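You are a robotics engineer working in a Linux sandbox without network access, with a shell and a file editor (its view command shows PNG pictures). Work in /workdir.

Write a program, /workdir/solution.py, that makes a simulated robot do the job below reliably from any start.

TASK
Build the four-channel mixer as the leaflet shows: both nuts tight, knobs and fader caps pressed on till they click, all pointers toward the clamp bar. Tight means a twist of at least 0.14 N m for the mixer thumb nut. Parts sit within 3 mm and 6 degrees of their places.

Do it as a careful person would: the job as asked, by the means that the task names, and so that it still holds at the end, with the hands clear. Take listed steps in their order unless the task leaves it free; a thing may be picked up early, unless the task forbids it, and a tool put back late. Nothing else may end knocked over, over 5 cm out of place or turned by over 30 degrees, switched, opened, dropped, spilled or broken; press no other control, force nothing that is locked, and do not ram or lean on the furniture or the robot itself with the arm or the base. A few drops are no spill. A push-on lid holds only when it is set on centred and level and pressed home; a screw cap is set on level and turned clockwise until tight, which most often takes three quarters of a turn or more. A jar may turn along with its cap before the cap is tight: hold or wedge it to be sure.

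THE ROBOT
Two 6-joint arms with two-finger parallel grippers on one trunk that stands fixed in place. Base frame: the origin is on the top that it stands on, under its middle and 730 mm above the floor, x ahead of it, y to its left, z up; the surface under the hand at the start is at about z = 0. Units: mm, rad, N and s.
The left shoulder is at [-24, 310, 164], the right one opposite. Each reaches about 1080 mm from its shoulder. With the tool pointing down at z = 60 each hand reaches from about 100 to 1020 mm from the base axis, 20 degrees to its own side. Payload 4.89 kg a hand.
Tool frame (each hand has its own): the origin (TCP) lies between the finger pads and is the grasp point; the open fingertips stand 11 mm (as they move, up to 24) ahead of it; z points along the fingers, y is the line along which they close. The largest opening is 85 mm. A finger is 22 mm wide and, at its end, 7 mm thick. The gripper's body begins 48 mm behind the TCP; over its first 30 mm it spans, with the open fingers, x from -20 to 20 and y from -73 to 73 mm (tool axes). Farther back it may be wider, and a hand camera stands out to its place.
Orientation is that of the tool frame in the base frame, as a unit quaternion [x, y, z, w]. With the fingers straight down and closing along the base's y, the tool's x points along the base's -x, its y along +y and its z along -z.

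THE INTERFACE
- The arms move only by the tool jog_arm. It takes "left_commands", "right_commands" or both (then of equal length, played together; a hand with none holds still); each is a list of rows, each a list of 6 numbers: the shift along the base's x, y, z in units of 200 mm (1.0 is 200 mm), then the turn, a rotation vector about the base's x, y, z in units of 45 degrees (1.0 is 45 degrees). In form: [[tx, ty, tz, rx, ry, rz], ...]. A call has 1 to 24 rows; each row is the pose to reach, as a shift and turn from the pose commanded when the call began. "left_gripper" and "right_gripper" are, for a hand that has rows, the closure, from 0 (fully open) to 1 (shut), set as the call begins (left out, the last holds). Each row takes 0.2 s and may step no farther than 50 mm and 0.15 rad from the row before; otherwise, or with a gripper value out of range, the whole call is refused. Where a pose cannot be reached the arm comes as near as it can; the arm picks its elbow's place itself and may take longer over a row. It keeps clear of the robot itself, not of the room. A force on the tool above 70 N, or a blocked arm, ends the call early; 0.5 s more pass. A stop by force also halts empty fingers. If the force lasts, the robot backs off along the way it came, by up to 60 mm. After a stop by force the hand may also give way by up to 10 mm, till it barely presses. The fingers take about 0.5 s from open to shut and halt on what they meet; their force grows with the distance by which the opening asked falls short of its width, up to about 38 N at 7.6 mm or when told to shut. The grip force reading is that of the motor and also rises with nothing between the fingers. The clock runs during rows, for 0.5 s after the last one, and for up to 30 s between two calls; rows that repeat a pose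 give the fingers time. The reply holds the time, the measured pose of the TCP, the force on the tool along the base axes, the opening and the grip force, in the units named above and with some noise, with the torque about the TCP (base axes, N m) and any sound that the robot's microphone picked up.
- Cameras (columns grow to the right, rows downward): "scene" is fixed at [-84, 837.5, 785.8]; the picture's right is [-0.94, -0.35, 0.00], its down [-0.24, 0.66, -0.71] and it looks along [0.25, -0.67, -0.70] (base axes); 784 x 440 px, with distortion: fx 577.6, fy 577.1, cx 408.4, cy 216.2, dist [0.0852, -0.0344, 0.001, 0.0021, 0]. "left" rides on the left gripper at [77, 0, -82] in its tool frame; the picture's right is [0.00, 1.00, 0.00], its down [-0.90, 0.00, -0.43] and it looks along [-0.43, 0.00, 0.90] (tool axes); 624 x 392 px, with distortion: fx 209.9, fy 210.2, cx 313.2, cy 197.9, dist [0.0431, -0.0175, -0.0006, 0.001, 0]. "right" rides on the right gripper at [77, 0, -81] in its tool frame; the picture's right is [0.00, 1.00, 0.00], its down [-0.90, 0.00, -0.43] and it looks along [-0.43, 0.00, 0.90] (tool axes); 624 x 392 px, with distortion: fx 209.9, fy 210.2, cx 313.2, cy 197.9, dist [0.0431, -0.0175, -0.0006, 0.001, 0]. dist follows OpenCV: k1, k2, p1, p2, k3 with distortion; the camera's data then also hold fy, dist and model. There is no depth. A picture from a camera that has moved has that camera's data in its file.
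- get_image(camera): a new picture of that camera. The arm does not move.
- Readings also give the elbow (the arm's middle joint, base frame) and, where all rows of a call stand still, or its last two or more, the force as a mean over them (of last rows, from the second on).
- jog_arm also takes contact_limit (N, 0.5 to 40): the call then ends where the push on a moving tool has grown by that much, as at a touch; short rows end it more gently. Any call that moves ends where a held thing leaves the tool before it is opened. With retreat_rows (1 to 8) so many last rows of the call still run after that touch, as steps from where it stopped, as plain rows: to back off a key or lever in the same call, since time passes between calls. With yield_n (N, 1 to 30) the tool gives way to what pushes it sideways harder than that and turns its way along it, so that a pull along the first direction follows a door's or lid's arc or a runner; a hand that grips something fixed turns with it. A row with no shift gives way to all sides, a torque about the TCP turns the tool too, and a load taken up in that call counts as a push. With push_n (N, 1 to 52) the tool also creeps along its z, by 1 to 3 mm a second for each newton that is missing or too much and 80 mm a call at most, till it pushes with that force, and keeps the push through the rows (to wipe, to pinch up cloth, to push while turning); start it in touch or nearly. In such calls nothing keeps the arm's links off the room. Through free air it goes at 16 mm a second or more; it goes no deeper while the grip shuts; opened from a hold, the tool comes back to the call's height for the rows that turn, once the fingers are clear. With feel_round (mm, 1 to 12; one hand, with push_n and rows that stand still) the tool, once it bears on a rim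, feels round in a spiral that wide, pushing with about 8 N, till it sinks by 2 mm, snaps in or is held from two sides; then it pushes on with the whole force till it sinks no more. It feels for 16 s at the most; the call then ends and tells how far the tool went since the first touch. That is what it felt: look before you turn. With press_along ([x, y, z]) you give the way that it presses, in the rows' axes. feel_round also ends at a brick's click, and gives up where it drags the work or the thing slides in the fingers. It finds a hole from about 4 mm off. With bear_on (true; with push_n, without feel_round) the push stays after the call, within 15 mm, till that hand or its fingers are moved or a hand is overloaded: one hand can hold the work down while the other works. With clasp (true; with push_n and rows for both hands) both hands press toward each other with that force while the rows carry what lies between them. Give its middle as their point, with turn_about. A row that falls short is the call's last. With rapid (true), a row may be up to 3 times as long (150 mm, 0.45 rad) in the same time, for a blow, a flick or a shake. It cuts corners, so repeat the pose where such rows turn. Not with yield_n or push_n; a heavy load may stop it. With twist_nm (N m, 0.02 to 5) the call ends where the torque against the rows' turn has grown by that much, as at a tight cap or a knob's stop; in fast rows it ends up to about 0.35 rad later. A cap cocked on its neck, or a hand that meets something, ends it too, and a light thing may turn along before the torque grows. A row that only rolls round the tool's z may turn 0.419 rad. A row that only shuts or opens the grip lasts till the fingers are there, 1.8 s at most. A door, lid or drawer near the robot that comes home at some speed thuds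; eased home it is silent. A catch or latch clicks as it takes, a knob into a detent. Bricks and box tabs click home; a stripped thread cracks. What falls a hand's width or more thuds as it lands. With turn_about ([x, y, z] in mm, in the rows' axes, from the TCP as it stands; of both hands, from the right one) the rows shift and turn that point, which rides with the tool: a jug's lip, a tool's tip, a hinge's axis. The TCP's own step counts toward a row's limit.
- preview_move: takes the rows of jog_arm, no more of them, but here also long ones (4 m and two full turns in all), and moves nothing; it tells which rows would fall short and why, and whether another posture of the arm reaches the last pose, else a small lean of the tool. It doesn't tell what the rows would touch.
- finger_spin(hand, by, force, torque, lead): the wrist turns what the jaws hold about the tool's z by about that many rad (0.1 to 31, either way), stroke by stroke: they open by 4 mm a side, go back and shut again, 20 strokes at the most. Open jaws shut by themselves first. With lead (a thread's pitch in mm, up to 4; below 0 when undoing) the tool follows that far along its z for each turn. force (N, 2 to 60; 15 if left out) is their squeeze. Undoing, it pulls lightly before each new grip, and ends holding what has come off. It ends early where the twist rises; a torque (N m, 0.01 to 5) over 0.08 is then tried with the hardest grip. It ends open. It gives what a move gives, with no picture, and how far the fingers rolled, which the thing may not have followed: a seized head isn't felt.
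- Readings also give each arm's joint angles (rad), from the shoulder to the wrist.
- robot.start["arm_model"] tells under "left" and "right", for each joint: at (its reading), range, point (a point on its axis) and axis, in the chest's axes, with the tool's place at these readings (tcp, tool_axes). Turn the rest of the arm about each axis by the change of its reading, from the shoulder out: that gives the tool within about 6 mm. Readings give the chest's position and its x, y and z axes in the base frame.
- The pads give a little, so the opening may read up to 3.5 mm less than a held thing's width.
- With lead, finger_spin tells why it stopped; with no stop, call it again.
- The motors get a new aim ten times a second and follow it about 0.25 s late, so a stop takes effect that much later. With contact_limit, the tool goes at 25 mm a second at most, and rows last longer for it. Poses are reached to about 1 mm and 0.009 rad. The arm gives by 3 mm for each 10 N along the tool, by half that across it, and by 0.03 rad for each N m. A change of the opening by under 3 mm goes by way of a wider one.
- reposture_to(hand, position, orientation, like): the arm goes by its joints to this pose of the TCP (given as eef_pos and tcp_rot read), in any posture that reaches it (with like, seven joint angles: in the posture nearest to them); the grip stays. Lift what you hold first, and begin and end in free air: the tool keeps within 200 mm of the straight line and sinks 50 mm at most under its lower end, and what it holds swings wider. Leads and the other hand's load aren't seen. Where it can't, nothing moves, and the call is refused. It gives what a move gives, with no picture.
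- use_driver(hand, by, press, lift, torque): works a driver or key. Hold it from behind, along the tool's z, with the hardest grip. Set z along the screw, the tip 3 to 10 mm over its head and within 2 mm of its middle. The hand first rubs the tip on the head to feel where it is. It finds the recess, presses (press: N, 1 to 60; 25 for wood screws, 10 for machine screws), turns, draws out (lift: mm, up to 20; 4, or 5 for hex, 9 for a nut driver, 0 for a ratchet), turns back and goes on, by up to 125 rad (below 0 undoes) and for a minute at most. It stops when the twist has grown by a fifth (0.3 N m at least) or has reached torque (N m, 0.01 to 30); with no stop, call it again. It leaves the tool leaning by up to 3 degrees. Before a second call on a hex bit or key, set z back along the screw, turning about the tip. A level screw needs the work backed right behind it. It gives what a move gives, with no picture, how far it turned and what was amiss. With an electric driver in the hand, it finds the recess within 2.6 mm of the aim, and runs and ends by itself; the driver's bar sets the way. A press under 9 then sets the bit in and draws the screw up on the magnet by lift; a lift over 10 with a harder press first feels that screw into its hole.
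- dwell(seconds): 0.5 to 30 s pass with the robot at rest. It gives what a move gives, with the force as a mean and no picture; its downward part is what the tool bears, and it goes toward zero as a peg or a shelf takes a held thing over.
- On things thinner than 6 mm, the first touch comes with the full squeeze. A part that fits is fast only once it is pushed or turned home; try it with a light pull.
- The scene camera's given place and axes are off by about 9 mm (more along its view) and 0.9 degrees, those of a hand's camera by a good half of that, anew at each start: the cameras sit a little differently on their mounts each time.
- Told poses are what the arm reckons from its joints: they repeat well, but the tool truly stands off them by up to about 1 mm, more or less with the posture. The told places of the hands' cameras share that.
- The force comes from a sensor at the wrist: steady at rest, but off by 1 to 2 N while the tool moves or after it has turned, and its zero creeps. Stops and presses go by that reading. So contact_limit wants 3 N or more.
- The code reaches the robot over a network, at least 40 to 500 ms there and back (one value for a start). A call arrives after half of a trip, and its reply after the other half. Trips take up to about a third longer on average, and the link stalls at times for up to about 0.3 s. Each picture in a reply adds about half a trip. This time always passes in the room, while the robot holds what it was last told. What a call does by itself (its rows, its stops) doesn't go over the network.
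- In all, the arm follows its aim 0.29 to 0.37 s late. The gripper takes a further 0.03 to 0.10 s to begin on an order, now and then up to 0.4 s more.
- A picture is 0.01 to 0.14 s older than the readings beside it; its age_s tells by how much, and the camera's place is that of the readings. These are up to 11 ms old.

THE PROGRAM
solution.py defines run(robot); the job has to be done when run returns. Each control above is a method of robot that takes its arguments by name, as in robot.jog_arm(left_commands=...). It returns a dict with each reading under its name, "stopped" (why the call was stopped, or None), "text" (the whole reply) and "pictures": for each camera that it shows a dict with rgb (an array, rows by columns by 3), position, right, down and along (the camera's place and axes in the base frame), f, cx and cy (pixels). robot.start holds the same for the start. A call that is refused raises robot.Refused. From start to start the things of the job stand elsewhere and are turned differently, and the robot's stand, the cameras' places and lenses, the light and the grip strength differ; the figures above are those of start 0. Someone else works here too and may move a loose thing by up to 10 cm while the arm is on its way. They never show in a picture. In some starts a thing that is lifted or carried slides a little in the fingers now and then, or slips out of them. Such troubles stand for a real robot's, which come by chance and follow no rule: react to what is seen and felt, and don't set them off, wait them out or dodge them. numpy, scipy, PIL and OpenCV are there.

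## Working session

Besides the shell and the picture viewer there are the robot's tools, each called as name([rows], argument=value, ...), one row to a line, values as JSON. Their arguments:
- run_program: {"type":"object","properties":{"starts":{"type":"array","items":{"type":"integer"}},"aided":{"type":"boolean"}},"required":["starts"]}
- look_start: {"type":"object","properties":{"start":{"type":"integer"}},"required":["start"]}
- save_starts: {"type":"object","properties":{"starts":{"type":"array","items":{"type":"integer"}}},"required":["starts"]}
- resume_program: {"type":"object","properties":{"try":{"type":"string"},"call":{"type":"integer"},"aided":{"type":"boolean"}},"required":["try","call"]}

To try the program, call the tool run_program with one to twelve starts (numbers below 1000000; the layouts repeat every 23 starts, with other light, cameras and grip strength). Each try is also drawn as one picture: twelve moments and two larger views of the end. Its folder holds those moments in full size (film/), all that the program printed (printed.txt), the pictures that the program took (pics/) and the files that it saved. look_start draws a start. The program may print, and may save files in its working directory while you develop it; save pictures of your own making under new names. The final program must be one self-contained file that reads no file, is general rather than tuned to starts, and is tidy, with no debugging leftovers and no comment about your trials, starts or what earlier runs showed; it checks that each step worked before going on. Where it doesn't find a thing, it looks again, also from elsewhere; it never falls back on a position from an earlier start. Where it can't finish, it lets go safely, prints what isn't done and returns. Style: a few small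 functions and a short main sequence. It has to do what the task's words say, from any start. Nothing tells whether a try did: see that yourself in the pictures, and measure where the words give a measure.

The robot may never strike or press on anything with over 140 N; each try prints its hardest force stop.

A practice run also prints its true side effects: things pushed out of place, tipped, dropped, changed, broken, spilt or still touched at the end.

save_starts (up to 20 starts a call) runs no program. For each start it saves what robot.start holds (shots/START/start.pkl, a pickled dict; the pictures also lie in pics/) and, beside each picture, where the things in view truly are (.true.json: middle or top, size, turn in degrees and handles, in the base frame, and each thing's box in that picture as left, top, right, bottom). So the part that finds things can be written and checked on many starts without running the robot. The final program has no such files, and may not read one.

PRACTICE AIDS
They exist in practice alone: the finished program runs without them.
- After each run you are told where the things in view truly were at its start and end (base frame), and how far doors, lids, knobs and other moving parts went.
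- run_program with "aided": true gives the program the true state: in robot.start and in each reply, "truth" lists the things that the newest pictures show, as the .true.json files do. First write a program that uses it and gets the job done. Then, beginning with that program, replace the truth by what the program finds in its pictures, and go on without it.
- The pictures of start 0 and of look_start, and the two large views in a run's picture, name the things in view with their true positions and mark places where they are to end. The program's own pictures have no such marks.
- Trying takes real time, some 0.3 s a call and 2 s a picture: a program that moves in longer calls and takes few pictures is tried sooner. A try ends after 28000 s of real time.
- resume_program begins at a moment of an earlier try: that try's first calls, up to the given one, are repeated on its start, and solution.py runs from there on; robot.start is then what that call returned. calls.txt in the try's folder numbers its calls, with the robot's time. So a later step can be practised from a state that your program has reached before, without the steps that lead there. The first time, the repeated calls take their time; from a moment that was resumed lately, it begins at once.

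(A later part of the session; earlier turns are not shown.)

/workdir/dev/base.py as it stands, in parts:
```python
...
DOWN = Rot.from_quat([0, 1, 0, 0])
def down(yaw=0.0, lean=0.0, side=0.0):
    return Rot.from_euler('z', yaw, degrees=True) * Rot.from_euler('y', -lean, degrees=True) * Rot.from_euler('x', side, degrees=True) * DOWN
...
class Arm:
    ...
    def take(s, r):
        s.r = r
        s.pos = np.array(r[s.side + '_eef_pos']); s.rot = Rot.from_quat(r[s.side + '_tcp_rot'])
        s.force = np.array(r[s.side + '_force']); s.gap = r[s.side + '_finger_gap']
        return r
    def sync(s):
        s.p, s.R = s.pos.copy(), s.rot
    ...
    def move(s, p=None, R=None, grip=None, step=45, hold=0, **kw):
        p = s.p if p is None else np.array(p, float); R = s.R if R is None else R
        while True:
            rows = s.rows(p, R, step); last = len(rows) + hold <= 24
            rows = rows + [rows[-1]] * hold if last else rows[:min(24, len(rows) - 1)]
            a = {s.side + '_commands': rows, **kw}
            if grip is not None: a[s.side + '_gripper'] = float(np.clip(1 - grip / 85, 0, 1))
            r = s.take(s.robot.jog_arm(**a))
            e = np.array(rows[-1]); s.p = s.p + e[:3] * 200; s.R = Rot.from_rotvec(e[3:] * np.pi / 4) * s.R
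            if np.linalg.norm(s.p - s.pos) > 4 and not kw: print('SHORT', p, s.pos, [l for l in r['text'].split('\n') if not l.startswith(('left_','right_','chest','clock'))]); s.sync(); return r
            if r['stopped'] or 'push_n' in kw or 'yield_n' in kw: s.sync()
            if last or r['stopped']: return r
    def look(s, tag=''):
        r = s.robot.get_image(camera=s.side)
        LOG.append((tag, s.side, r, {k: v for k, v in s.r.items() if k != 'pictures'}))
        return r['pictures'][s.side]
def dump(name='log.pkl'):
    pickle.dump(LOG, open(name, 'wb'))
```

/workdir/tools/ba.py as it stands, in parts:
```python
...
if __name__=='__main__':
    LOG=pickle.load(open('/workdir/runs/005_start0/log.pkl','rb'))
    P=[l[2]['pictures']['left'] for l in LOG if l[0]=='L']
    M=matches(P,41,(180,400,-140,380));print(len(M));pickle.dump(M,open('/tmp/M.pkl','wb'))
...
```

View /workdir/view/a.png

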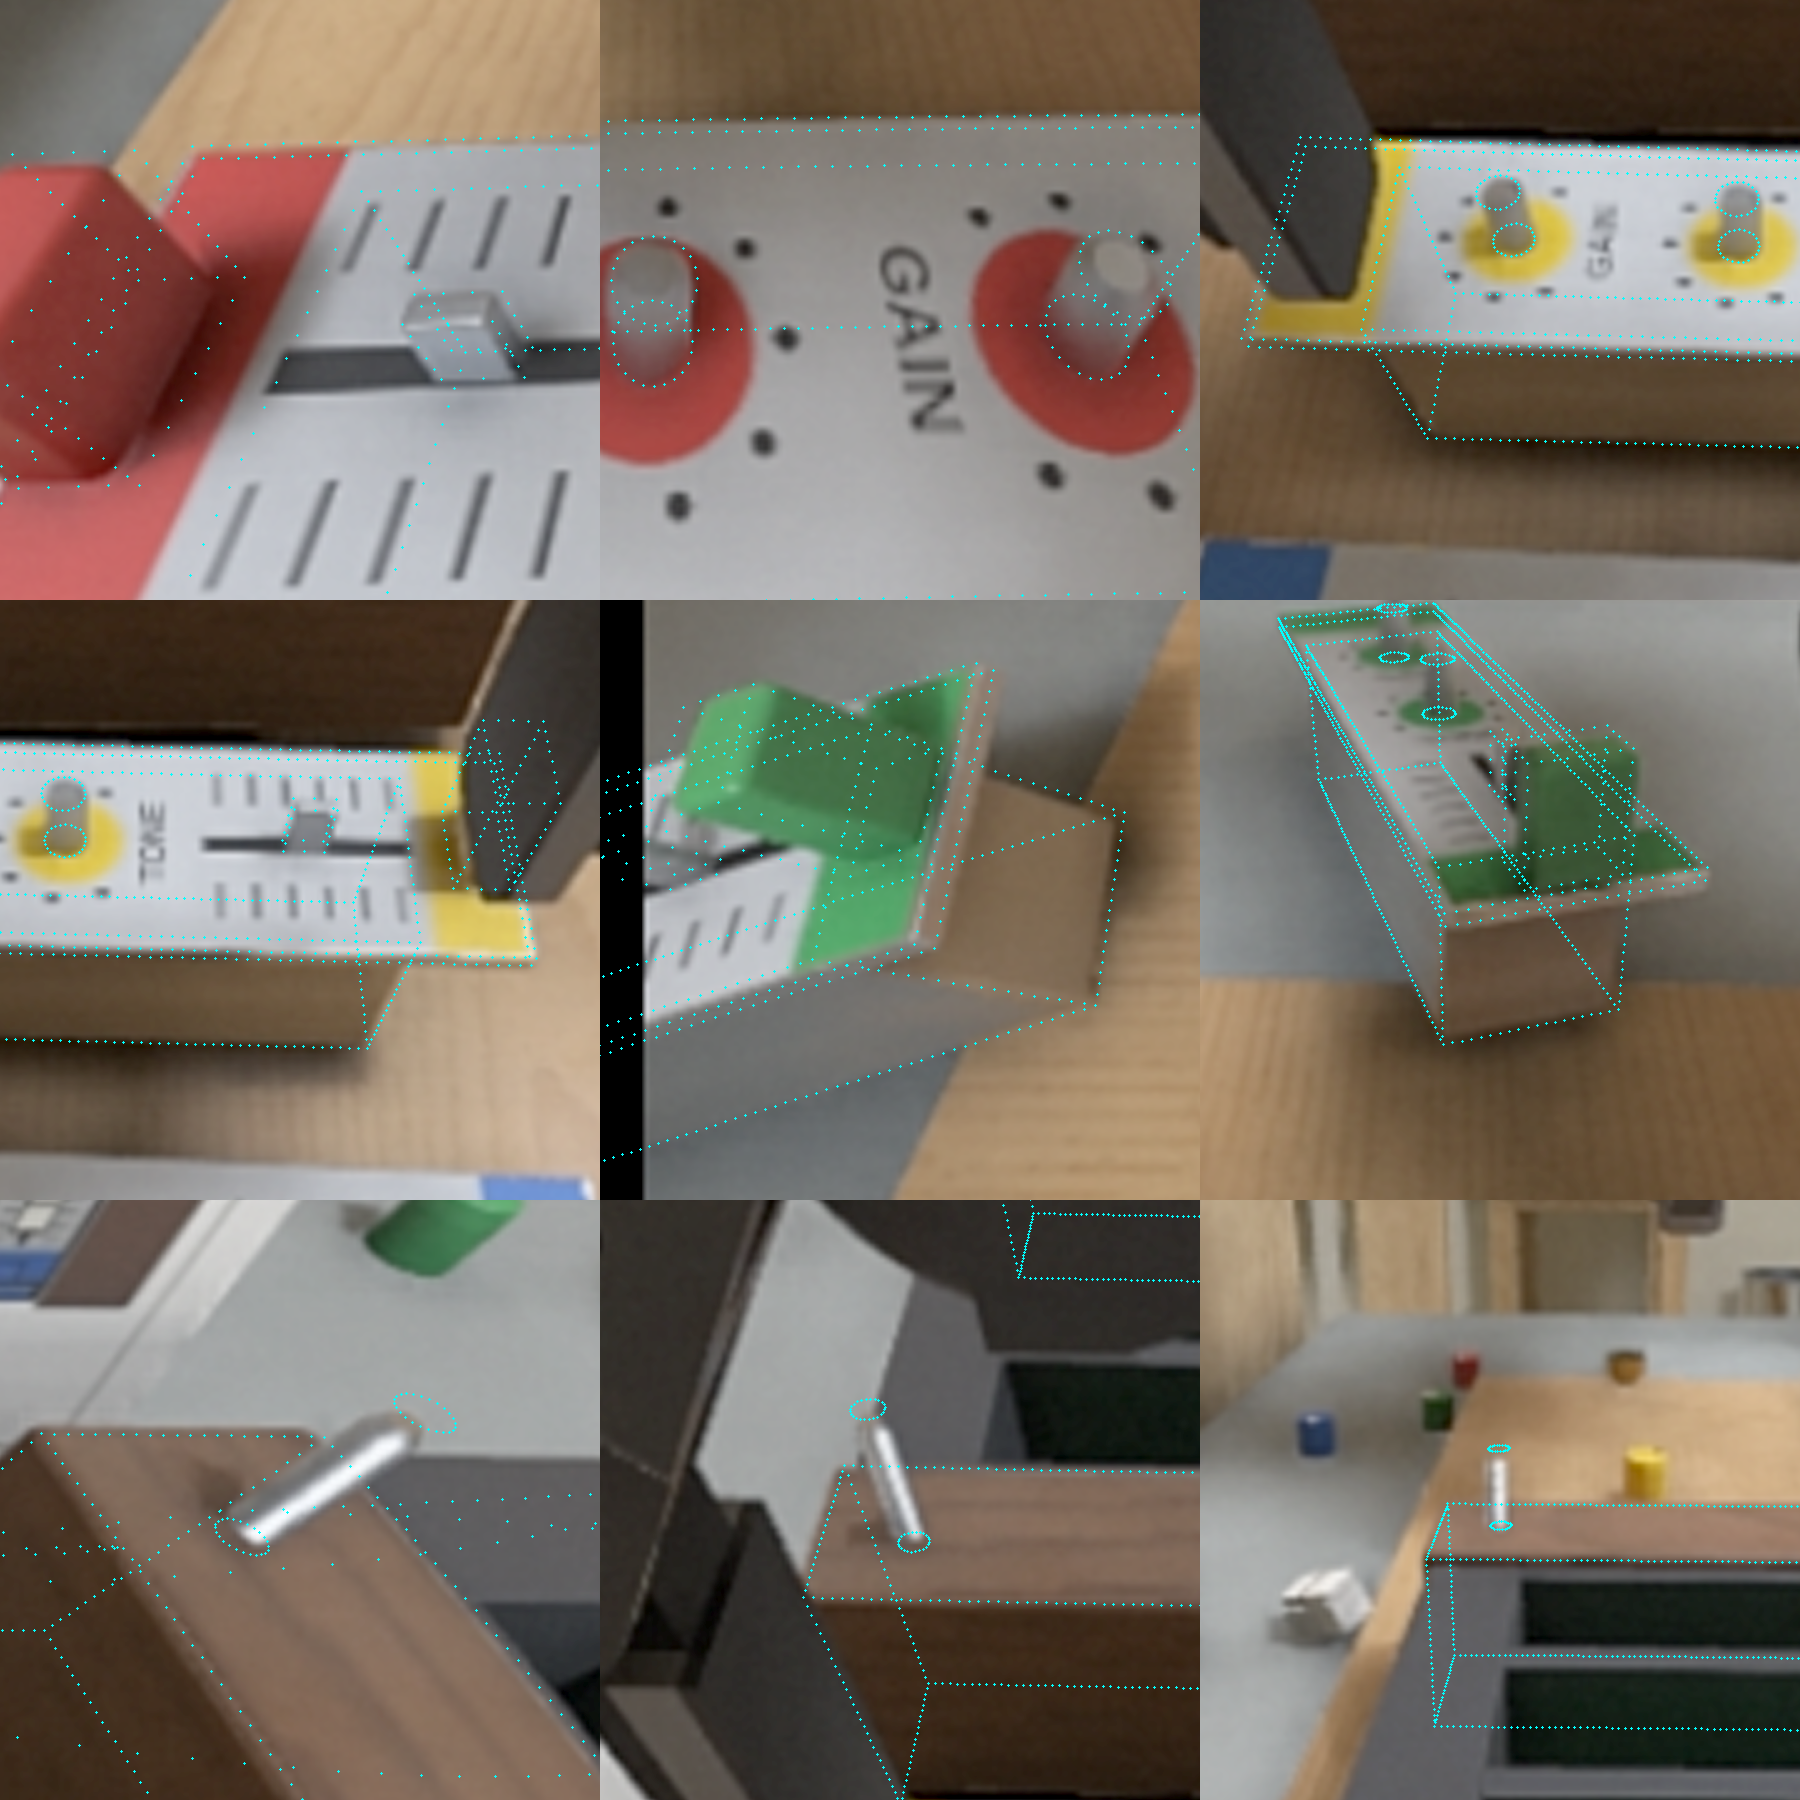

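```bash
cd /workdir; cat > dev/ex.py <<'E'
def extra(r): return [l[:230] for l in r['text'].split('\n') if not l.startswith(('left_','right_','chest','clock','head')) and 'joints allow' not in l]
def rep(A,tag):
    print(tag, A.r['clock'], A.pos, np.round((A.rot*DOWN.inv()).as_euler('xyz',degrees=True),1), 'F',A.force, 'T',A.r[A.side+'_torque'], 'g',A.gap, A.r[A.side+'_grasp_force'], extra(A.r))
E
cat > dev/e3.py <<'E'
def run(robot):
    L, R = Arm(robot, 'left'), Arm(robot, 'right')
    CY=31.2
    for name,(x,y,yaw,pitch,z),sy,off,err in [('yellow',(293,194.7,-1,0,43.7),19,0,(0,0)),('blue',(293,262.7,-2,0,43.7),-57,-61,(0,0)),('red',(293.2,330.5,1.9,0,43.7),57,0,(1.5,1.2)),('green',(290,471,107,6,39.5),-19,0,(0,0))]:
        O=Rot.from_euler('yz',[pitch,yaw],degrees=True)
        h=17.6 if off==0 else 27
        g=np.array([x,y,z])+O.apply([off,0,h])
        L.move(g+[0,0,70],O*DOWN,grip=55 if off==0 else 30,hold=2); L.look(name+' hover')
        L.move(g+[0,0,15],hold=1); e=L.p-L.pos
        L.move(g+e,contact_limit=5); rep(L,name+' down')
        L.move(grip=0); rep(L,'shut')
        L.move(L.p+[0,0,75]); L.look(name+' held')
        t=np.array([292.9+off+err[0],CY+sy+err[1],53.5+h])
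        L.move(t+[0,0,65],down(0))
        L.move(t+[0,0,38],hold=2); e=L.p-L.pos; rep(L,'over'); L.look(name+' over')
        r=L.move(t+e+[0,0,-2],contact_limit=5); rep(L,'in')
        if L.pos[2]>t[2]+15:
            L.move(hold=2,push_n=10,feel_round=4); rep(L,'feel')
        L.look(name+' in')
        if off:
            L.move(hold=6,push_n=15); rep(L,'push')
        L.move(grip=L.gap+8); rep(L,'open')
        L.move(L.p+[0,0,60]); L.look(name+' after')
    L.move([300,250,150])
    g=np.array([217,-230,9+2+24.])
    R.move([300,-200,120],down(90),grip=35);R.move(g+[0,0,60]); rep(R,'bar hover'); R.look('bar')
    R.move(g+[0,0,15],hold=1); e=R.p-R.pos
    R.move(g+e,contact_limit=5); rep(R,'bar down')
    R.move(grip=0); rep(R,'shut'); R.look('bar shut')
    R.move(R.p+[0,0,90]); R.look('bar held')
    t=np.array([352,CY,53.5+2+24])
    R.move(t+[0,0,45]); R.move(t+[0,0,23],hold=2); rep(R,'over'); R.look('bar over')
    dump()
E
cat dev/base.py dev/ex.py dev/e3.py > solution.py
```

```text
(no output)
```

run_program(starts=[0], aided=true)

```text
start 0: the program ran to its end; ended at 101 s after 75 calls; force stops 0; side effects: mix bar is still touched; picture: runs/006_start0/film.png
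truly, at the start (base frame, mm): red channel strip middle [293.0, 331.0, 35.0], turned -88.0 degrees; yellow channel strip middle [293.0, 195.0, 35.0], turned -91.0 degrees; green channel strip middle [290.0, 471.0, 31.0], turned 17.0 degrees; blue channel strip middle [293.0, 263.0, 35.0], turned -92.0 degrees; clamp bar middle [217.0, -230.0, 14.0], turned -90.0 degrees; mixer thumb nut middle [317.0, -359.0, 16.0], turned -100.0 degrees; red mixer knob middle [403.0, -379.0, 9.0], turned -26.0 degrees; yellow mixer knob middle [312.0, -195.0, 18.0], turned 121.0 degrees; green mixer knob middle [469.0, -30.0, 9.0], turned -57.0 degrees; green mixer knob middle [406.0, -304.0, 9.0], turned -91.0 degrees; blue mixer knob middle [454.0, -267.0, 9.0], turned 5.0 degrees; blue mixer knob middle [171.0, -18.0, 8.0], turned 94.0 degrees; fader cap middle [448.0, -80.0, 7.0], turned 151.0 degrees; fader cap middle [408.0, -104.0, 11.0], turned 64.0 degrees; fader cap middle [470.0, -127.0, 7.0], turned 147.0 degrees; fader cap middle [153.0, -217.0, 7.0], turned -77.0 degrees
truly, at the end (base frame, mm): red channel strip middle [293.0, 89.0, 46.0], turned -90.0 degrees; yellow channel strip middle [293.0, 51.0, 46.0], turned -90.0 degrees; green channel strip middle [293.0, 12.0, 46.0], turned -90.0 degrees; blue channel strip middle [267.0, 263.0, 35.0], turned -92.0 degrees; clamp bar middle [351.0, 32.0, 81.0], turned -90.0 degrees; mixer thumb nut middle [317.0, -359.0, 16.0], turned -100.0 degrees; red mixer knob middle [403.0, -379.0, 9.0], turned -26.0 degrees; yellow mixer knob middle [312.0, -195.0, 18.0], turned 121.0 degrees; green mixer knob middle [469.0, -30.0, 9.0], turned -57.0 degrees; green mixer knob middle [406.0, -304.0, 9.0], turned -91.0 degrees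; blue mixer knob middle [454.0, -267.0, 9.0], turned 5.0 degrees; blue mixer knob middle [171.0, -18.0, 8.0], turned 94.0 degrees; fader cap middle [448.0, -80.0, 7.0], turned 151.0 degrees; fader cap middle [408.0, -105.0, 11.0], turned 63.0 degrees; fader cap middle [470.0, -127.0, 7.0], turned 147.0 degrees; fader cap middle [153.0, -217.0, 7.0], turned -77.0 degrees
 0.0 28.6 []
in 33.0 [232.1 -24.9  78.1] [-0.1  0.1 -1.9] F [0.2 0.  0.5] T [0.02, 0.01, -0.01] g 0.0 28.5 []
push 35.5 [232.1 -25.1  75.3] [-0.1 -0.  -1.9] F [-2.7  3.8 16.8] T [0.11, 0.05, -0.02] g 0.0 27.8 []
open 37.6 [232.1 -25.2  75.8] [-0.1 -0.  -1.9] F [ 0.4 -0.3  1.3] T [0.02, 0.01, 0.0] g 7.9 0.1 []
SHORT [232.1 -25.1 135.3] [231.8 -24.8 130. ] ["left joints allow a turn about the tool's z of: [3.84, -2.094]"]
red down 45.4 [292.4 330.   61.5] [0.  0.1 1.8] F [-0.2 -0.2 -0.1] T [0.04, -0.01, 0.0] g 55.2 0.0 []
shut 46.6 [292.4 330.1  61.8] [-0.1  0.1  1.8] F [-0.8 -0.8  0.4] T [0.01, -0.04, 0.01] g 36.7 37.6 []
over 51.8 [294.5  88.8 108.2] [ 0.3  0.2 -0.1] F [ 0.1 -0.1 -1.1] T [0.02, 0.0, 0.0] g 36.7 38.1 []
in 53.5 [294.5  88.9 103.1] [ 0.3  0.3 -0.1] F [-0.2 -0.1 -1.2] T [0.0, -0.01, 0.0] g 36.7 37.5 ["stopped in row 1 (left hand): the force on the tool changed by as much as was asked; the commanded pose now lies on the row's line, as far along as the tool got"]
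feel 57.6 [293.   89.2  77.3] [ 0.2  0.2 -0.1] F [-0.1  0.   1.2] T [-0.02, 0.03, 0.01] g 36.7 37.4 ['the left tool went since the first touch: [-1.2, -0.1, -24.9]', 'stopped in row 3 (left hand): it sank and bears again, or is held from two sides; the commanded pose is now the measured one']
open 59.1 [293.   89.1  77.2] [ 0.2  0.2 -0.1] F [0.  0.1 0. ] T [-0.02, 0.03, 0.0] g 45.1 0.0 []
green down 68.2 [289.5 472.8  56.9] [ -0.2   6.  107. ] F [ 0.3 -0.2  0.5] T [0.02, 0.0, -0.02] g 55.2 0.1 []
shut 69.6 [289.4 472.6  57.2] [-1.00e-01  5.90e+00  1.07e+02] F [ 0.1 -0.5  1.3] T [0.05, 0.02, -0.04] g 37.2 37.8 []
over 78.1 [292.7  11.9 109. ] [-0.1 -0.2  0.2] F [ 0.9 -2.   0.3] T [0.24, 0.1, 0.02] g 37.2 37.7 []
in 80.9 [292.9  12.1  77.2] [ 0.   0.  -0.2] F [-0.6  0.1  0.7] T [0.04, 0.0, -0.16] g 37.2 38.1 ["stopped in row 1 (left hand): the force on the tool changed by as much as was asked; the commanded pose now lies on the row's line, as far along as the tool got"]
open 82.5 [292.9  12.1  77.2] [ 0.   0.  -0.2] F [-0.2  0.   0.2] T [0.03, -0.04, 0.02] g 45.1 0.0 []
bar hover 90.9 [ 217.  -229.6   95.1] [-0.2  0.  90.3] F [ 2.8 -5.  -0.7] T [0.75, 0.41, 0.04] g 34.8 0.0 []
bar down 93.9 [ 216.7 -231.    34.9] [ 0.1  0.1 90.3] F [-0.1 -0.1  0.3] T [0.03, -0.02, 0.0] g 34.8 0.1 []
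shut 95.1 [ 216.6 -230.9   35.1] [ 0.1  0.1 90.3] F [0.1 0.3 0.2] T [-0.06, -0.07, 0.05] g 16.1 37.6 []
over 100.8 [351.7  31.3 102.8] [ 0.1  0.1 90.3] F [-0.3  0.2 -0.4] T [-0.04, -0.04, 0.0] g 16.1 37.5 []
```

```bash
cd /workdir; D=$(ls -d runs/* | tail -1); echo $D; cat $D/printed.txt
```

```text
runs/006_start0
yellow down 5.5 [292.9 194.4  61.7] [-0.1  0.1 -1.1] F [0.1 0.4 0.2] T [-0.05, 0.03, 0.0] g 55.2 0.0 []
shut 7.3 [292.8 194.4  61.9] [-0.2  0.1 -1.1] F [0.2 0.7 0.2] T [-0.05, 0.01, -0.01] g 36.7 37.1 []
over 12.1 [292.7  50.4 109.5] [-0.   0.1 -0.1] F [ 0.4 -0.1 -1.1] T [0.03, 0.03, -0.03] g 36.7 37.2 []
in 15.1 [293.   50.2  74.2] [ 0.   0.  -0.1] F [-0.2  0.3  0.8] T [-0.01, -0.03, 0.05] g 36.7 37.1 ["stopped in row 1 (left hand): the force on the tool changed by as much as was asked; the commanded pose now lies on the row's line, as far along as the tool got"]
open 16.7 [293.3  49.6  74.4] [ 0.   0.  -0.1] F [-0.6  0.3 -0.2] T [-0.04, -0.07, 0.04] g 45.1 0.0 []
blue down 23.9 [232.5 264.8  70.6] [-0.   0.2 -1.9] F [ 0.2  0.5 -0.2] T [-0.06, 0.04, 0.01] g 29.9 0.1 []
shut 25.1 [232.6 264.9  70.5] [-0.   0.3 -1.9] F [0.  0.3 0. ] T [-0.06, 0.03, 0.0] g 14.1 38.0 []
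SHORT [231.9 -25.8 145.5] [231.9 264.6 145.2] ["left joints allow a turn about the tool's z of: [3.142, -2.967]", 'stopped in row 1 (left hand): the held thing left the tool; the commanded pose is now the measured one']
over 30.2 [231.6 -26.3 118.5] [-0.1  0.1 -1.9] F [ 0.   0.  -0.1] T [0.0, 0.01, 0.01] g 0.0 28.6 []
in 33.0 [232.1 -24.9  78.1] [-0.1  0.1 -1.9] F [0.2 0.  0.5] T [0.02, 0.01, -0.01] g 0.0 28.5 []
push 35.5 [232.1 -25.1  75.3] [-0.1 -0.  -1.9] F [-2.7  3.8 16.8] T [0.11, 0.05, -0.02] g 0.0 27.8 []
open 37.6 [232.1 -25.2  75.8] [-0.1 -0.  -1.9] F [ 0.4 -0.3  1.3] T [0.02, 0.01, 0.0] g 7.9 0.1 []
SHORT [232.1 -25.1 135.3] [231.8 -24.8 130. ] ["left joints allow a turn about the tool's z of: [3.84, -2.094]"]
red down 45.4 [292.4 330.   61.5] [0.  0.1 1.8] F [-0.2 -0.2 -0.1] T [0.04, -0.01, 0.0] g 55.2 0.0 []
shut 46.6 [292.4 330.1  61.8] [-0.1  0.1  1.8] F [-0.8 -0.8  0.4] T [0.01, -0.04, 0.01] g 36.7 37.6 []
over 51.8 [294.5  88.8 108.2] [ 0.3  0.2 -0.1] F [ 0.1 -0.1 -1.1] T [0.02, 0.0, 0.0] g 36.7 38.1 []
in 53.5 [294.5  88.9 103.1] [ 0.3  0.3 -0.1] F [-0.2 -0.1 -1.2] T [0.0, -0.01, 0.0] g 36.7 37.5 ["stopped in row 1 (left hand): the force on the tool changed by as much as was asked; the commanded pose now lies on the row's line, as far along as the tool got"]
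feel 57.6 [293.   89.2  77.3] [ 0.2  0.2 -0.1] F [-0.1  0.   1.2] T [-0.02, 0.03, 0.01] g 36.7 37.4 ['the left tool went since the first touch: [-1.2, -0.1, -24.9]', 'stopped in row 3 (left hand): it sank and bears again, or is held from two sides; the commanded pose is now the measured one']
open 59.1 [293.   89.1  77.2] [ 0.2  0.2 -0.1] F [0.  0.1 0. ] T [-0.02, 0.03, 0.0] g 45.1 0.0 []
green down 68.2 [289.5 472.8  56.9] [ -0.2   6.  107. ] F [ 0.3 -0.2  0.5] T [0.02, 0.0, -0.02] g 55.2 0.1 []
shut 69.6 [289.4 472.6  57.2] [-1.00e-01  5.90e+00  1.07e+02] F [ 0.1 -0.5  1.3] T [0.05, 0.02, -0.04] g 37.2 37.8 []
over 78.1 [292.7  11.9 109. ] [-0.1 -0.2  0.2] F [ 0.9 -2.   0.3] T [0.24, 0.1, 0.02] g 37.2 37.7 []
in 80.9 [292.9  12.1  77.2] [ 0.   0.  -0.2] F [-0.6  0.1  0.7] T [0.04, 0.0, -0.16] g 37.2 38.1 ["stopped in row 1 (left hand): the force on the tool changed by as much as was asked; the commanded pose now lies on the row's line, as far along as the tool got"]
open 82.5 [292.9  12.1  77.2] [ 0.   0.  -0.2] F [-0.2  0.   0.2] T [0.03, -0.04, 0.02] g 45.1 0.0 []
bar hover 90.9 [ 217.  -229.6   95.1] [-0.2  0.  90.3] F [ 2.8 -5.  -0.7] T [0.75, 0.41, 0.04] g 34.8 0.0 []
bar down 93.9 [ 216.7 -231.    34.9] [ 0.1  0.1 90.3] F [-0.1 -0.1  0.3] T [0.03, -0.02, 0.0] g 34.8 0.1 []
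shut 95.1 [ 216.6 -230.9   35.1] [ 0.1  0.1 90.3] F [0.1 0.3 0.2] T [-0.06, -0.07, 0.05] g 16.1 37.6 []
over 100.8 [351.7  31.3 102.8] [ 0.1  0.1 90.3] F [-0.3  0.2 -0.4] T [-0.04, -0.04, 0.0] g 16.1 37.5 []
```

```bash
cd /workdir; cat > tools/sl.py <<'E'
import sys,pickle,cv2,numpy as np,re
# sl.py run cols scale pattern [crop]
import glob
d=glob.glob(f'/workdir/runs/{int(sys.argv[1]):03d}_*')[0] if sys.argv[1].isdigit() else sys.argv[1]
LOG=pickle.load(open(d+'/log.pkl','rb'));cols=int(sys.argv[2]);sc=float(sys.argv[3]);ims=[]
for i,l in enumerate(LOG):
    t=f'{i} {l[0]}'
    if not re.search(sys.argv[4],t): continue
    im=l[2]['pictures'][l[1]]['rgb'][::-1,::-1,::-1]
    if len(sys.argv)>5: c=list(map(int,sys.argv[5].split(',')));im=im[c[1]:c[3],c[0]:c[2]]
    im=cv2.resize(im,None,fx=sc,fy=sc,interpolation=cv2.INTER_CUBIC if sc>=1 else cv2.INTER_AREA);cv2.putText(im,t,(3,14),0,0.5,(0,255,255),1);ims.append(im)
while len(ims)%cols: ims.append(np.zeros_like(ims[0]))
cv2.imwrite('/workdir/view/a.png',np.vstack([np.hstack(ims[i:i+cols]) for i in range(0,len(ims),cols)]))
E
python3 tools/sl.py 6 3 1 'yellow (held|over|in)|blue held|green (hover|after)|bar'; tail -3 runs/006_start0/calls.txt
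```

```text
73 99.4 s jog_arm
74 100.8 s jog_arm
75 101.0 s get_image
```

View /workdir/view/a.png

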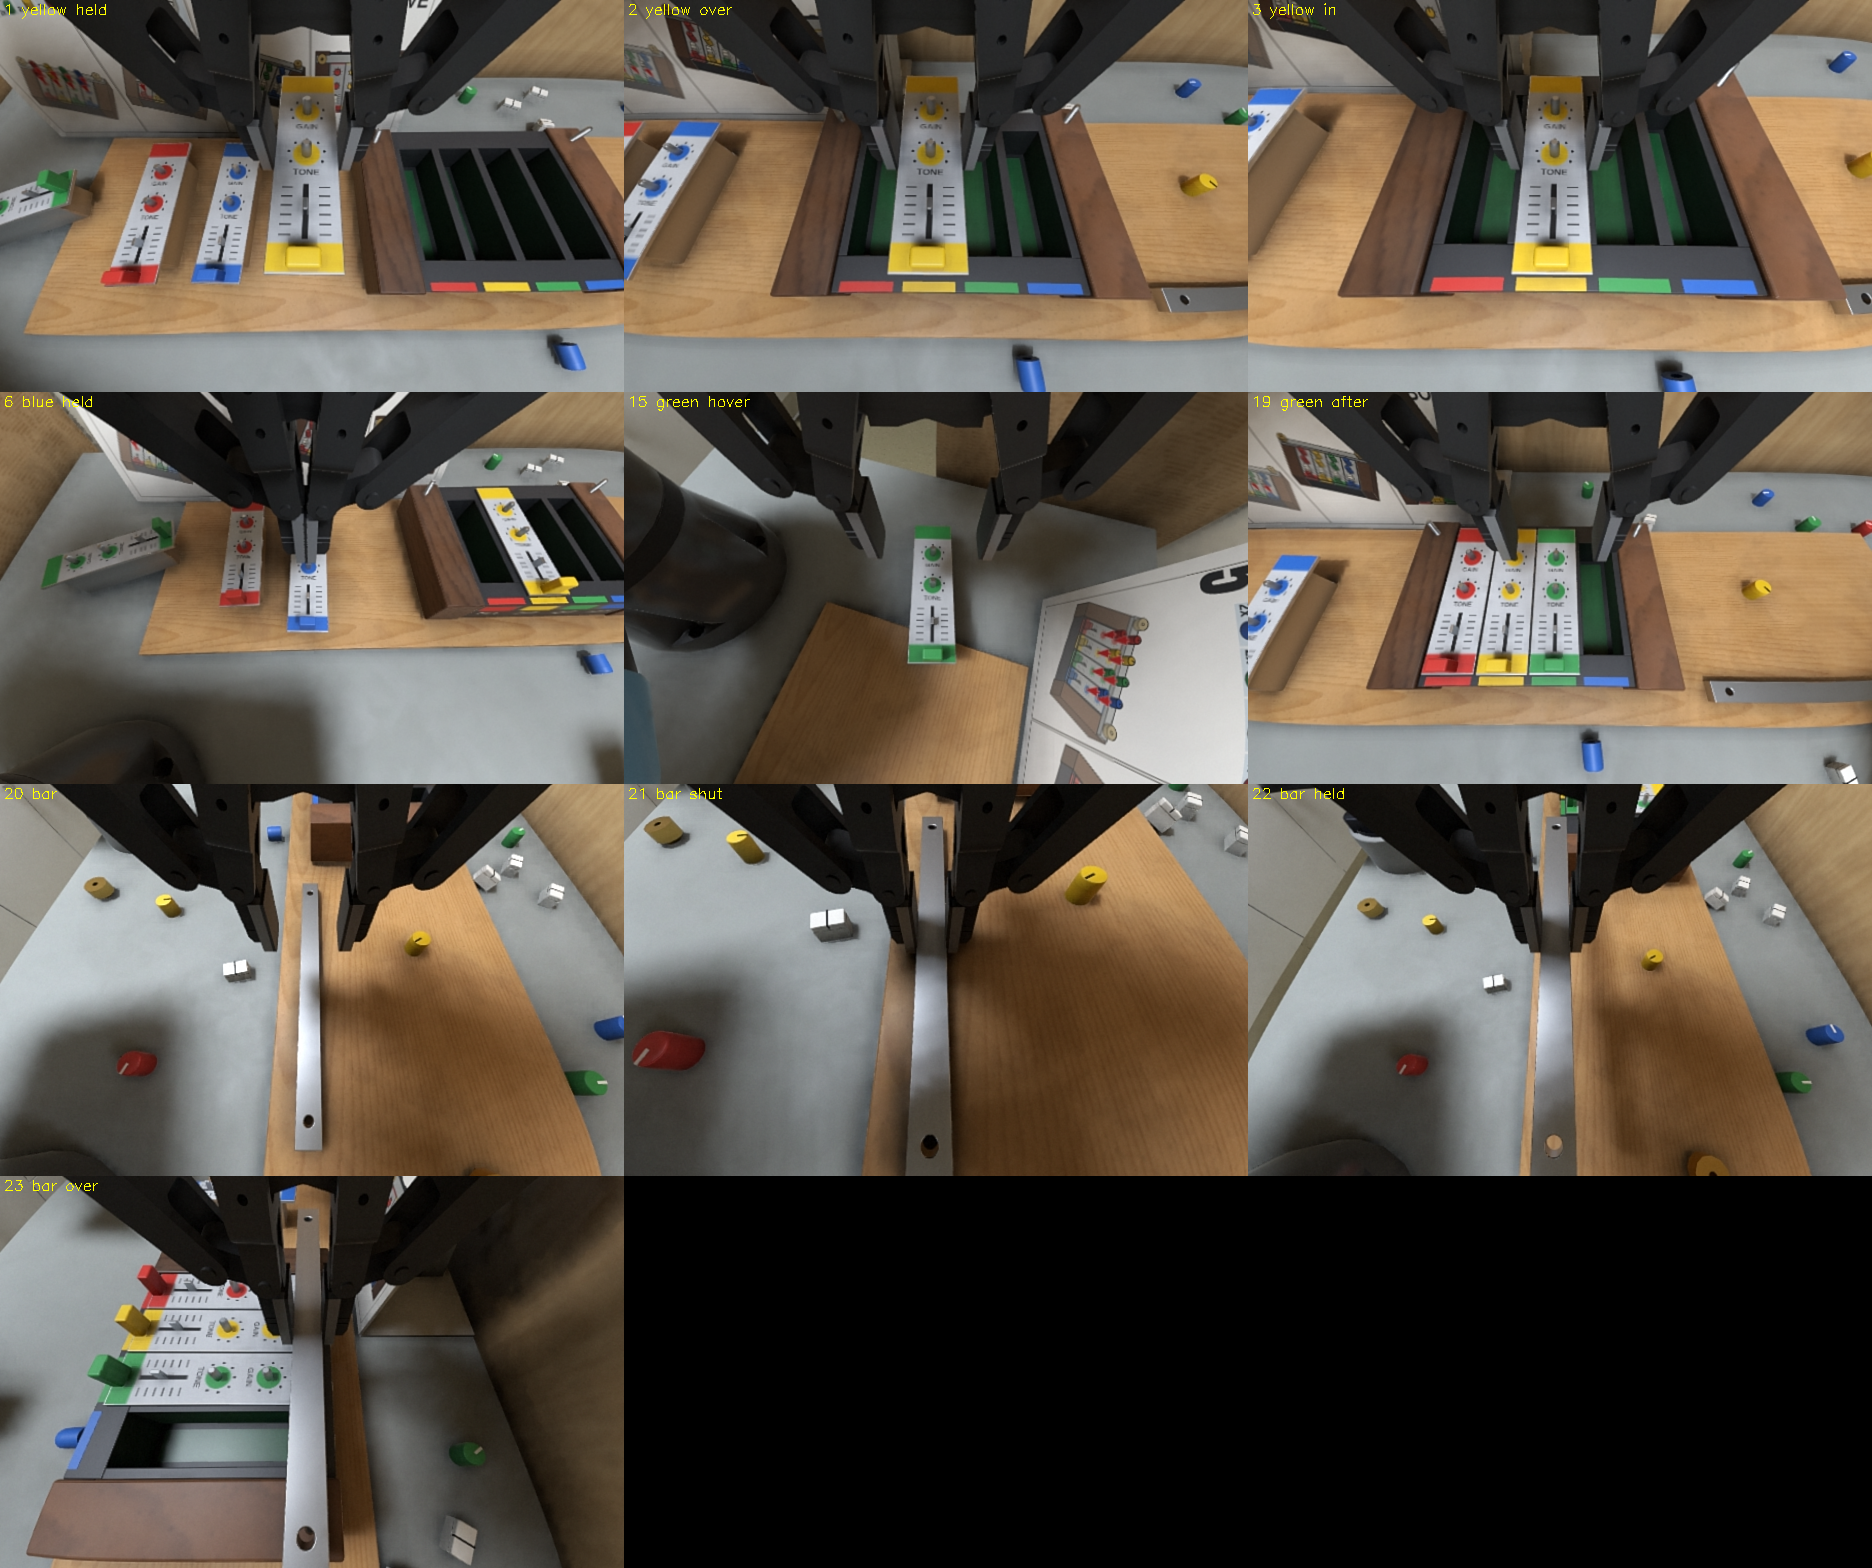

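```bash
cd /workdir; cat > dev/e4.py <<'E'
def tr(A,n):
    print('   truth',[(t['name'],t['centre'],t['yaw'],t['tilt']) for t in LOG[-1][2]['truth'] if n in t['name'] and abs(t['centre'][1]-31)<120 and t['centre'][2]>30])
def pick(A,g,O,gap,name,up=60):
    g=np.array(g,float)
    A.move([g[0],g[1],A.p[2]],O,grip=gap); A.move(g+[0,0,35],hold=1); A.look(name+' hover'); e=A.p-A.pos
    A.move(g+e*[1,1,0],hold=1)
    A.move(grip=0); rep(A,name+' shut')
    A.move(A.p+[0,0,up]); A.look(name+' held')
def run(robot):
    L, R = Arm(robot, 'left'), Arm(robot, 'right')
    CY=31.3
    R.move([352,0,130]);R.move([330,-250,130])
    pick(L,[267,262.7,61.3],down(-2),55,'blue',75)
    t=np.array([293,CY-57,53.5+17.6])
    L.move(t+[0,0,65],down(0)); L.move(t+[0,0,38],hold=2); e=L.p-L.pos
    L.move(t+e,contact_limit=5); rep(L,'in')
    if L.pos[2]>t[2]+15: L.move(hold=2,push_n=10,feel_round=4); rep(L,'feel')
    L.move(grip=45); L.move(L.p+[0,0,30]); L.move([274,CY-57,95],grip=22,hold=2); L.look('pre'); tr(L,'strip')
    L.move([274,CY-57,70],contact_limit=5); rep(L,'touch'); L.move(hold=8,push_n=25); rep(L,'push'); L.move(L.p+[0,0,30]); L.look('post'); tr(L,'strip')
    L.move([290,20,150]); L.move([300,250,150])
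    t=np.array([352,CY,53.5+2+24])
    R.move(t+[0,0,50]); R.move(t+[0,0,23],hold=2); e=R.p-R.pos
    R.move(t+e+[0,0,-3],contact_limit=5); rep(R,'bar in')
    if R.pos[2]>t[2]+8: R.move(hold=2,push_n=10,feel_round=4); rep(R,'feel')
    R.look('bar in'); tr(R,'bar')
    R.move(grip=26); R.move(R.p+[0,0,50]); R.look('bar after'); tr(R,'bar')
    pick(R,[317,-359,9+3+24],down(0),40,'nut',90)
    t=np.array([352,CY-97,71+3+24])
    R.move(t+[0,0,25]); R.move(t+[0,0,5],hold=2); e=R.p-R.pos; R.look('nut over'); tr(R,'nut')
    R.move(t+e+[0,0,-10],contact_limit=4); rep(R,'nut on'); R.look('nut on'); tr(R,'nut')
    for k in range(3):
        r=R.take(robot.finger_spin(hand='right',by=12.0,force=20,torque=0.2,lead=0.8)); R.sync(); rep(R,'spin'); R.look('spin'); tr(R,'nut')
        if r['stopped']: break
    R.move(R.p+[0,0,40]); R.move(R=down(0))
    pick(R,[312,-195,9+7+24],down(0),35,'knob',85)
    t=np.array([293+32,CY+19,54+7+24])
    R.move(t+[0,0,40],down(-90-121+360)); R.move(t+[0,0,14],hold=2); e=R.p-R.pos; R.look('knob over'); tr(R,'knob')
    R.move(t+e+[0,0,-3],contact_limit=4); rep(R,'knob on'); R.look('knob on'); tr(R,'knob')
    for f in (8,16,25):
        R.move(hold=5,push_n=f); rep(R,'push')
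    R.look('knob pushed'); tr(R,'knob')
    R.move(grip=24); R.move(R.p+[0,0,45]); R.look('knob after'); tr(R,'knob')
    R.move(R=down(40))
    pick(R,[448,-80,5+24],down(61),30,'cap',100)
    t=np.array([293-36,CY+19,54+5+24])
    R.move(t+[0,0,45],down(0)); R.move(t+[0,0,14],hold=2); e=R.p-R.pos; R.look('cap over'); tr(R,'cap')
    R.move(t+e+[0,0,-3],contact_limit=4); rep(R,'cap on'); R.look('cap on'); tr(R,'cap')
    for f in (8,16,25):
        R.move(hold=5,push_n=f); rep(R,'push')
    R.look('cap pushed'); tr(R,'cap')
    R.move(grip=20); R.move(R.p+[0,0,45]); R.look('cap after'); tr(R,'cap')
    dump()
E
sed -i 's/> 4 and not kw/> 8 and not kw/' dev/base.py; cat dev/base.py dev/ex.py dev/e4.py > solution.py
```

```text
(no output)
```

resume_program(try="runs/006_start0", call=75, aided=true)

```text
start 0: the program ran to its end; ended at 240 s after 85 calls; force stops 0; side effects: none; picture: runs/007_start0/film.png
truly, at the start (base frame, mm): red channel strip middle [293.0, 331.0, 35.0], turned -88.0 degrees; yellow channel strip middle [293.0, 195.0, 35.0], turned -91.0 degrees; green channel strip middle [290.0, 471.0, 31.0], turned 17.0 degrees; blue channel strip middle [293.0, 263.0, 35.0], turned -92.0 degrees; clamp bar middle [217.0, -230.0, 14.0], turned -90.0 degrees; mixer thumb nut middle [317.0, -359.0, 16.0], turned -100.0 degrees; red mixer knob middle [403.0, -379.0, 9.0], turned -26.0 degrees; yellow mixer knob middle [312.0, -195.0, 18.0], turned 121.0 degrees; green mixer knob middle [469.0, -30.0, 9.0], turned -57.0 degrees; green mixer knob middle [406.0, -304.0, 9.0], turned -91.0 degrees; blue mixer knob middle [454.0, -267.0, 9.0], turned 5.0 degrees; blue mixer knob middle [171.0, -18.0, 8.0], turned 94.0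 degrees; fader cap middle [448.0, -80.0, 7.0], turned 151.0 degrees; fader cap middle [408.0, -104.0, 11.0], turned 64.0 degrees; fader cap middle [470.0, -127.0, 7.0], turned 147.0 degrees; fader cap middle [153.0, -217.0, 7.0], turned -77.0 degrees
truly, at the end (base frame, mm): red channel strip middle [294.0, 90.0, 46.0], turned -90.0 degrees; yellow channel strip middle [293.0, 51.0, 46.0], turned -90.0 degrees; green channel strip middle [293.0, 13.0, 46.0], turned -90.0 degrees; blue channel strip middle [313.0, 328.0, 35.0], turned -91.0 degrees; clamp bar middle [354.0, 32.0, 59.0], turned -90.0 degrees; mixer thumb nut middle [500.0, 47.0, 7.0], turned -28.0 degrees; red mixer knob middle [403.0, -379.0, 9.0], turned -26.0 degrees; yellow mixer knob middle [325.0, 51.0, 63.0], turned -90.0 degrees; green mixer knob middle [469.0, -30.0, 9.0], turned -57.0 degrees; green mixer knob middle [406.0, -304.0, 9.0], turned -91.0 degrees; blue mixer knob middle [454.0, -267.0, 9.0], turned 5.0 degrees; blue mixer knob middle [171.0, -18.0, 8.0], turned 94.0 degrees; fader cap middle [257.0, 51.0, 62.0], turned 90.0 degrees; fader cap middle [153.0, -217.0, 7.0], turned -77.0 degrees; mixer kit case middle [293.0, 32.0, 40.0], turned -90.0 degrees; mixer kit board middle [293.0, 32.0, 5.0], turned -90.0 degrees
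ged by as much as was asked; the commanded pose now lies on the row's line, as far along as the tool got"]
   truth [('mixer thumb nut', [352.0, -65.0, 78.0], -102.0, 0)]
spin 184.4 [352.8 -65.1  95.6] [ 0.1  0.1 59.8] F [ 1.8 -3.8 -1.1] T [0.55, 0.27, 0.03] g 0.0 30.8 ['fingers rolled: 2.094', 'strokes: 2', 'stopped: the grip shut on nothing']
   truth []
knob shut 194.0 [ 311.6 -195.3   40.2] [0.1 0.1 0.1] F [ 0.4  0.  -0.1] T [-0.01, 0.09, 0.0] g 15.6 37.8 []
   truth [('yellow mixer knob', [323.0, 51.0, 76.0], -90.0, 0)]
knob on 203.6 [326.   50.1  86. ] [-1.00e-01  1.00e-01  1.49e+02] F [ 1.2  0.  -0.3] T [0.01, -0.05, 0.02] g 15.6 37.8 ['heard: snap', "stopped in row 1 (right hand): the force on the tool changed by as much as was asked; the commanded pose now lies on the row's line, as far along as the tool got"]
   truth [('yellow mixer knob', [325.0, 51.0, 63.0], -90.0, 0)]
push 206.0 [325.9  50.1  86. ] [ -0.3   0.2 149. ] F [ 1.6 -0.8  8.9] T [-0.07, -0.02, 0.03] g 15.6 37.9 []
push 208.0 [325.9  50.2  85.9] [ -0.3   0.2 149. ] F [ 0.8 -1.9 13.8] T [-0.09, 0.04, 0.04] g 15.6 37.6 []
push 210.0 [325.7  50.6  83.1] [ -0.3   0.2 149.1] F [-0.9 -3.  22. ] T [-0.17, 0.05, 0.13] g 15.6 38.1 []
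   truth [('yellow mixer knob', [325.0, 51.0, 63.0], -91.0, 0)]
SHORT [325.7  50.6 128.1] [325.   50.1 119.2] ["right joints allow a turn about the tool's z of: [4.712, -1.222]"]
   truth [('yellow mixer knob', [325.0, 51.0, 63.0], -91.0, 0)]
cap shut 222.7 [447.8 -80.4  28.4] [ 0.2  0.1 60.8] F [-1.4  3.6  0.3] T [-0.53, -0.2, -0.02] g 12.1 38.2 []
   truth [('fader cap', [257.0, 50.0, 75.0], 90.0, 0)]
cap on 230.0 [257.5  50.6  91.4] [-0.1 -0.  -0.2] F [-0.1  0.7  0.2] T [-0.05, -0.06, -0.01] g 12.1 37.2 ["stopped in row 1 (right hand): the force on the tool changed by as much as was asked; the commanded pose now lies on the row's line, as far along as the tool got"]
   truth [('fader cap', [257.0, 50.0, 70.0], 90.0, 0)]
push 232.3 [257.3  50.8  84. ] [-0.1 -0.  -0.1] F [-1.  -0.9  8.2] T [-0.04, 0.0, 0.0] g 12.1 37.6 []
push 234.4 [257.1  51.   83.1] [-0.1 -0.  -0.1] F [-3.1 -4.1 16.2] T [-0.04, -0.02, -0.01] g 12.1 37.3 ['heard: snap']
push 236.4 [257.2  51.2  83.1] [-0.1 -0.  -0.2] F [-4.2 -5.8 24.1] T [-0.11, 0.04, -0.02] g 12.1 38.0 []
   truth [('fader cap', [257.0, 51.0, 62.0], 90.0, 0)]
SHORT [257.2  51.2 128.1] [256.9  49.9 119.1] ["right joints allow a turn about the tool's z of: [2.094, -3.84]"]
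   truth [('fader cap', [257.0, 51.0, 62.0], 90.0, 0)]
```

```bash
cd /workdir; D=$(ls -d runs/* | tail -1); echo $D; head -c -2000 $D/printed.txt
```

```text
runs/007_start0
blue shut 110.3 [267.2 263.3  61.6] [ 0.1  0.1 -1.8] F [0.1 0.1 0.3] T [0.04, -0.01, 0.02] g 0.0 27.2 []
in 118.1 [293.  -25.7  70.6] [-0.1 -0.2  0.1] F [ 0.   0.2 -0.1] T [-0.03, 0.01, 0.01] g 0.0 28.1 []
   truth [('red channel strip', [293.0, 89.0, 46.0], -90.0, 0), ('yellow channel strip', [293.0, 51.0, 46.0], -90.0, 0), ('green channel strip', [293.0, 13.0, 46.0], -90.0, 0)]
touch 128.6 [274.2 -25.9  75.3] [-0.1 -0.2  0.2] F [-0.2  0.3  1.3] T [-0.08, -0.03, 0.01] g 22.0 0.7 ["stopped in row 1 (left hand): the force on the tool changed by as much as was asked; the commanded pose now lies on the row's line, as far along as the tool got"]
push 131.2 [274.2 -26.4  74.9] [-0.3 -0.2  0.2] F [-3.6  2.9 25.8] T [0.05, 0.14, 0.02] g 23.1 2.8 []
SHORT [274.2 -26.4 104.9] [273.7 -25.1  91. ] ["left joints allow a turn about the tool's z of: [3.84, -2.094]", 'stopped in row 1 (left hand): the held thing left the tool; the commanded pose is now the measured one']
   truth [('red channel strip', [293.0, 89.0, 46.0], -90.0, 0), ('yellow channel strip', [293.0, 51.0, 46.0], -90.0, 0), ('green channel strip', [293.0, 13.0, 46.0], -90.0, 0)]
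bar in 141.2 [352.   32.1  96.6] [ 0.2  0.2 90.3] F [ 0.2 -2.  -1.8] T [-0.07, -0.04, 0.03] g 16.1 37.8 ["stopped in row 1 (right hand): the force on the tool changed by as much as was asked; the commanded pose now lies on the row's line, as far along as the tool got"]
feel 147.0 [352.1  30.2  89.1] [-0.1 -1.2 91. ] F [-0.1  0.8  0.3] T [-0.03, 0.02, 0.0] g 16.1 37.7 ['the right tool went since the first touch: [0.1, -1.5, -4.0]', 'stopped in row 3 (right hand): it sank and bears again, or is held from two sides; the commanded pose is now the measured one']
   truth [('clamp bar', [352.0, 31.0, 68.0], -89.0, 5)]
   truth [('clamp bar', [352.0, 31.0, 68.0], -89.0, 5)]
nut shut 157.4 [ 317.4 -359.    36. ] [-0.1  0.2  0.2] F [-2.3  5.4  0.4] T [-0.8, -0.35, -0.04] g 21.6 37.6 []
   truth [('mixer thumb nut', [352.0, -66.0, 83.0], -102.0, 1)]
nut on 164.6 [352.6 -65.1  97.9] [0.  0.3 0.2] F [0.5 0.  0.1] T [0.06, 0.03, 0.0] g 21.6 37.7 ["stopped in row 1 (right hand): the force on the tool changed by as much as was asked; the commanded pose now lies on the row's line, as far along as the tool got"]
   truth [('mixer thumb nut', [352.0, -65.0, 78.0], -102.0, 0)]
spin 184.4 [352.8 -65.1  95.6] [ 0.1  0.1 59.8] F [ 1.8 -3.8 -1.1] T [0.55, 0.27, 0.03] g 0.0 30.8 ['fingers rolled: 2.094', 'strokes: 2', 'stopped: the grip shut on nothing']
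   truth []
knob shut 194.0 [ 311.6 -195.3   40.2] [0.1 0.1 0.1] F [ 0.4  0.  -0.1] T [-0.01, 0.09, 0.0] g 15.6 37.8 []
   truth [('yellow mixer knob', [
```

```bash
cd /workdir; python3 tools/sl.py 7 3 1 'blue hover|bar|nut (o|held)|spin|knob (over|after)|cap (over|after|hover)'; tail -n +76 runs/007_start0/calls.txt | tr '\n' ';'
```

```text
76 102.2 s jog_arm;77 104.3 s jog_arm;78 105.9 s jog_arm;79 107.3 s jog_arm;80 107.5 s get_image;81 108.9 s jog_arm;82 110.3 s jog_arm;83 111.5 s jog_arm;84 111.8 s get_image;85 114.2 s jog_arm;86 115.7 s jog_arm;87 118.1 s jog_arm;88 123.9 s jog_arm;89 124.9 s jog_arm;90 126.3 s jog_arm;91 126.6 s get_image;92 128.6 s jog_arm;93 131.2 s jog_arm;94 132.5 s jog_arm;95 132.7 s get_image;96 134.1 s jog_arm;97 136.1 s jog_arm;98 138.4 s jog_arm;99 139.8 s jog_arm;100 141.2 s jog_arm;101 147.0 s jog_arm;102 147.2 s get_image;103 148.5 s jog_arm;104 149.7 s jog_arm;105 149.9 s get_image;106 153.2 s jog_arm;107 154.6 s jog_arm;108 154.9 s get_image;109 156.2 s jog_arm;110 157.4 s jog_arm;111 158.6 s jog_arm;112 158.9 s get_image;113 161.4 s jog_arm;114 162.8 s jog_arm;115 163.1 s get_image;116 164.6 s jog_arm;117 164.9 s get_image;118 184.4 s finger_spin;119 184.6 s get_image;120 185.7 s jog_arm;121 188.2 s jog_arm;122 189.8 s jog_arm;123 191.2 s jog_arm;124 191.4 s get_image;125 192.8 s jog_arm;126 194.0 s jog_arm;127 195.2 s jog_arm;128 195.4 s get_image;129 200.2 s jog_arm;130 201.6 s jog_arm;131 201.8 s get_image;132 203.6 s jog_arm;133 203.8 s get_image;134 206.0 s jog_arm;135 208.0 s jog_arm;136 210.0 s jog_arm;137 210.2 s get_image;138 212.0 s jog_arm;139 213.0 s jog_arm;140 213.2 s get_image;141 216.9 s jog_arm;142 218.6 s jog_arm;143 220.0 s jog_arm;144 220.2 s get_image;145 221.5 s jog_arm;146 222.7 s jog_arm;147 224.1 s jog_arm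;148 224.4 s get_image;149 226.9 s jog_arm;150 228.3 s jog_arm;151 228.5 s get_image;152 230.0 s jog_arm;153 230.2 s get_image;154 232.3 s jog_arm;155 234.4 s jog_arm;156 236.4 s jog_arm;157 236.7 s get_image;158 238.8 s jog_arm;159 239.8 s jog_arm;160 240.1 s get_image;
```

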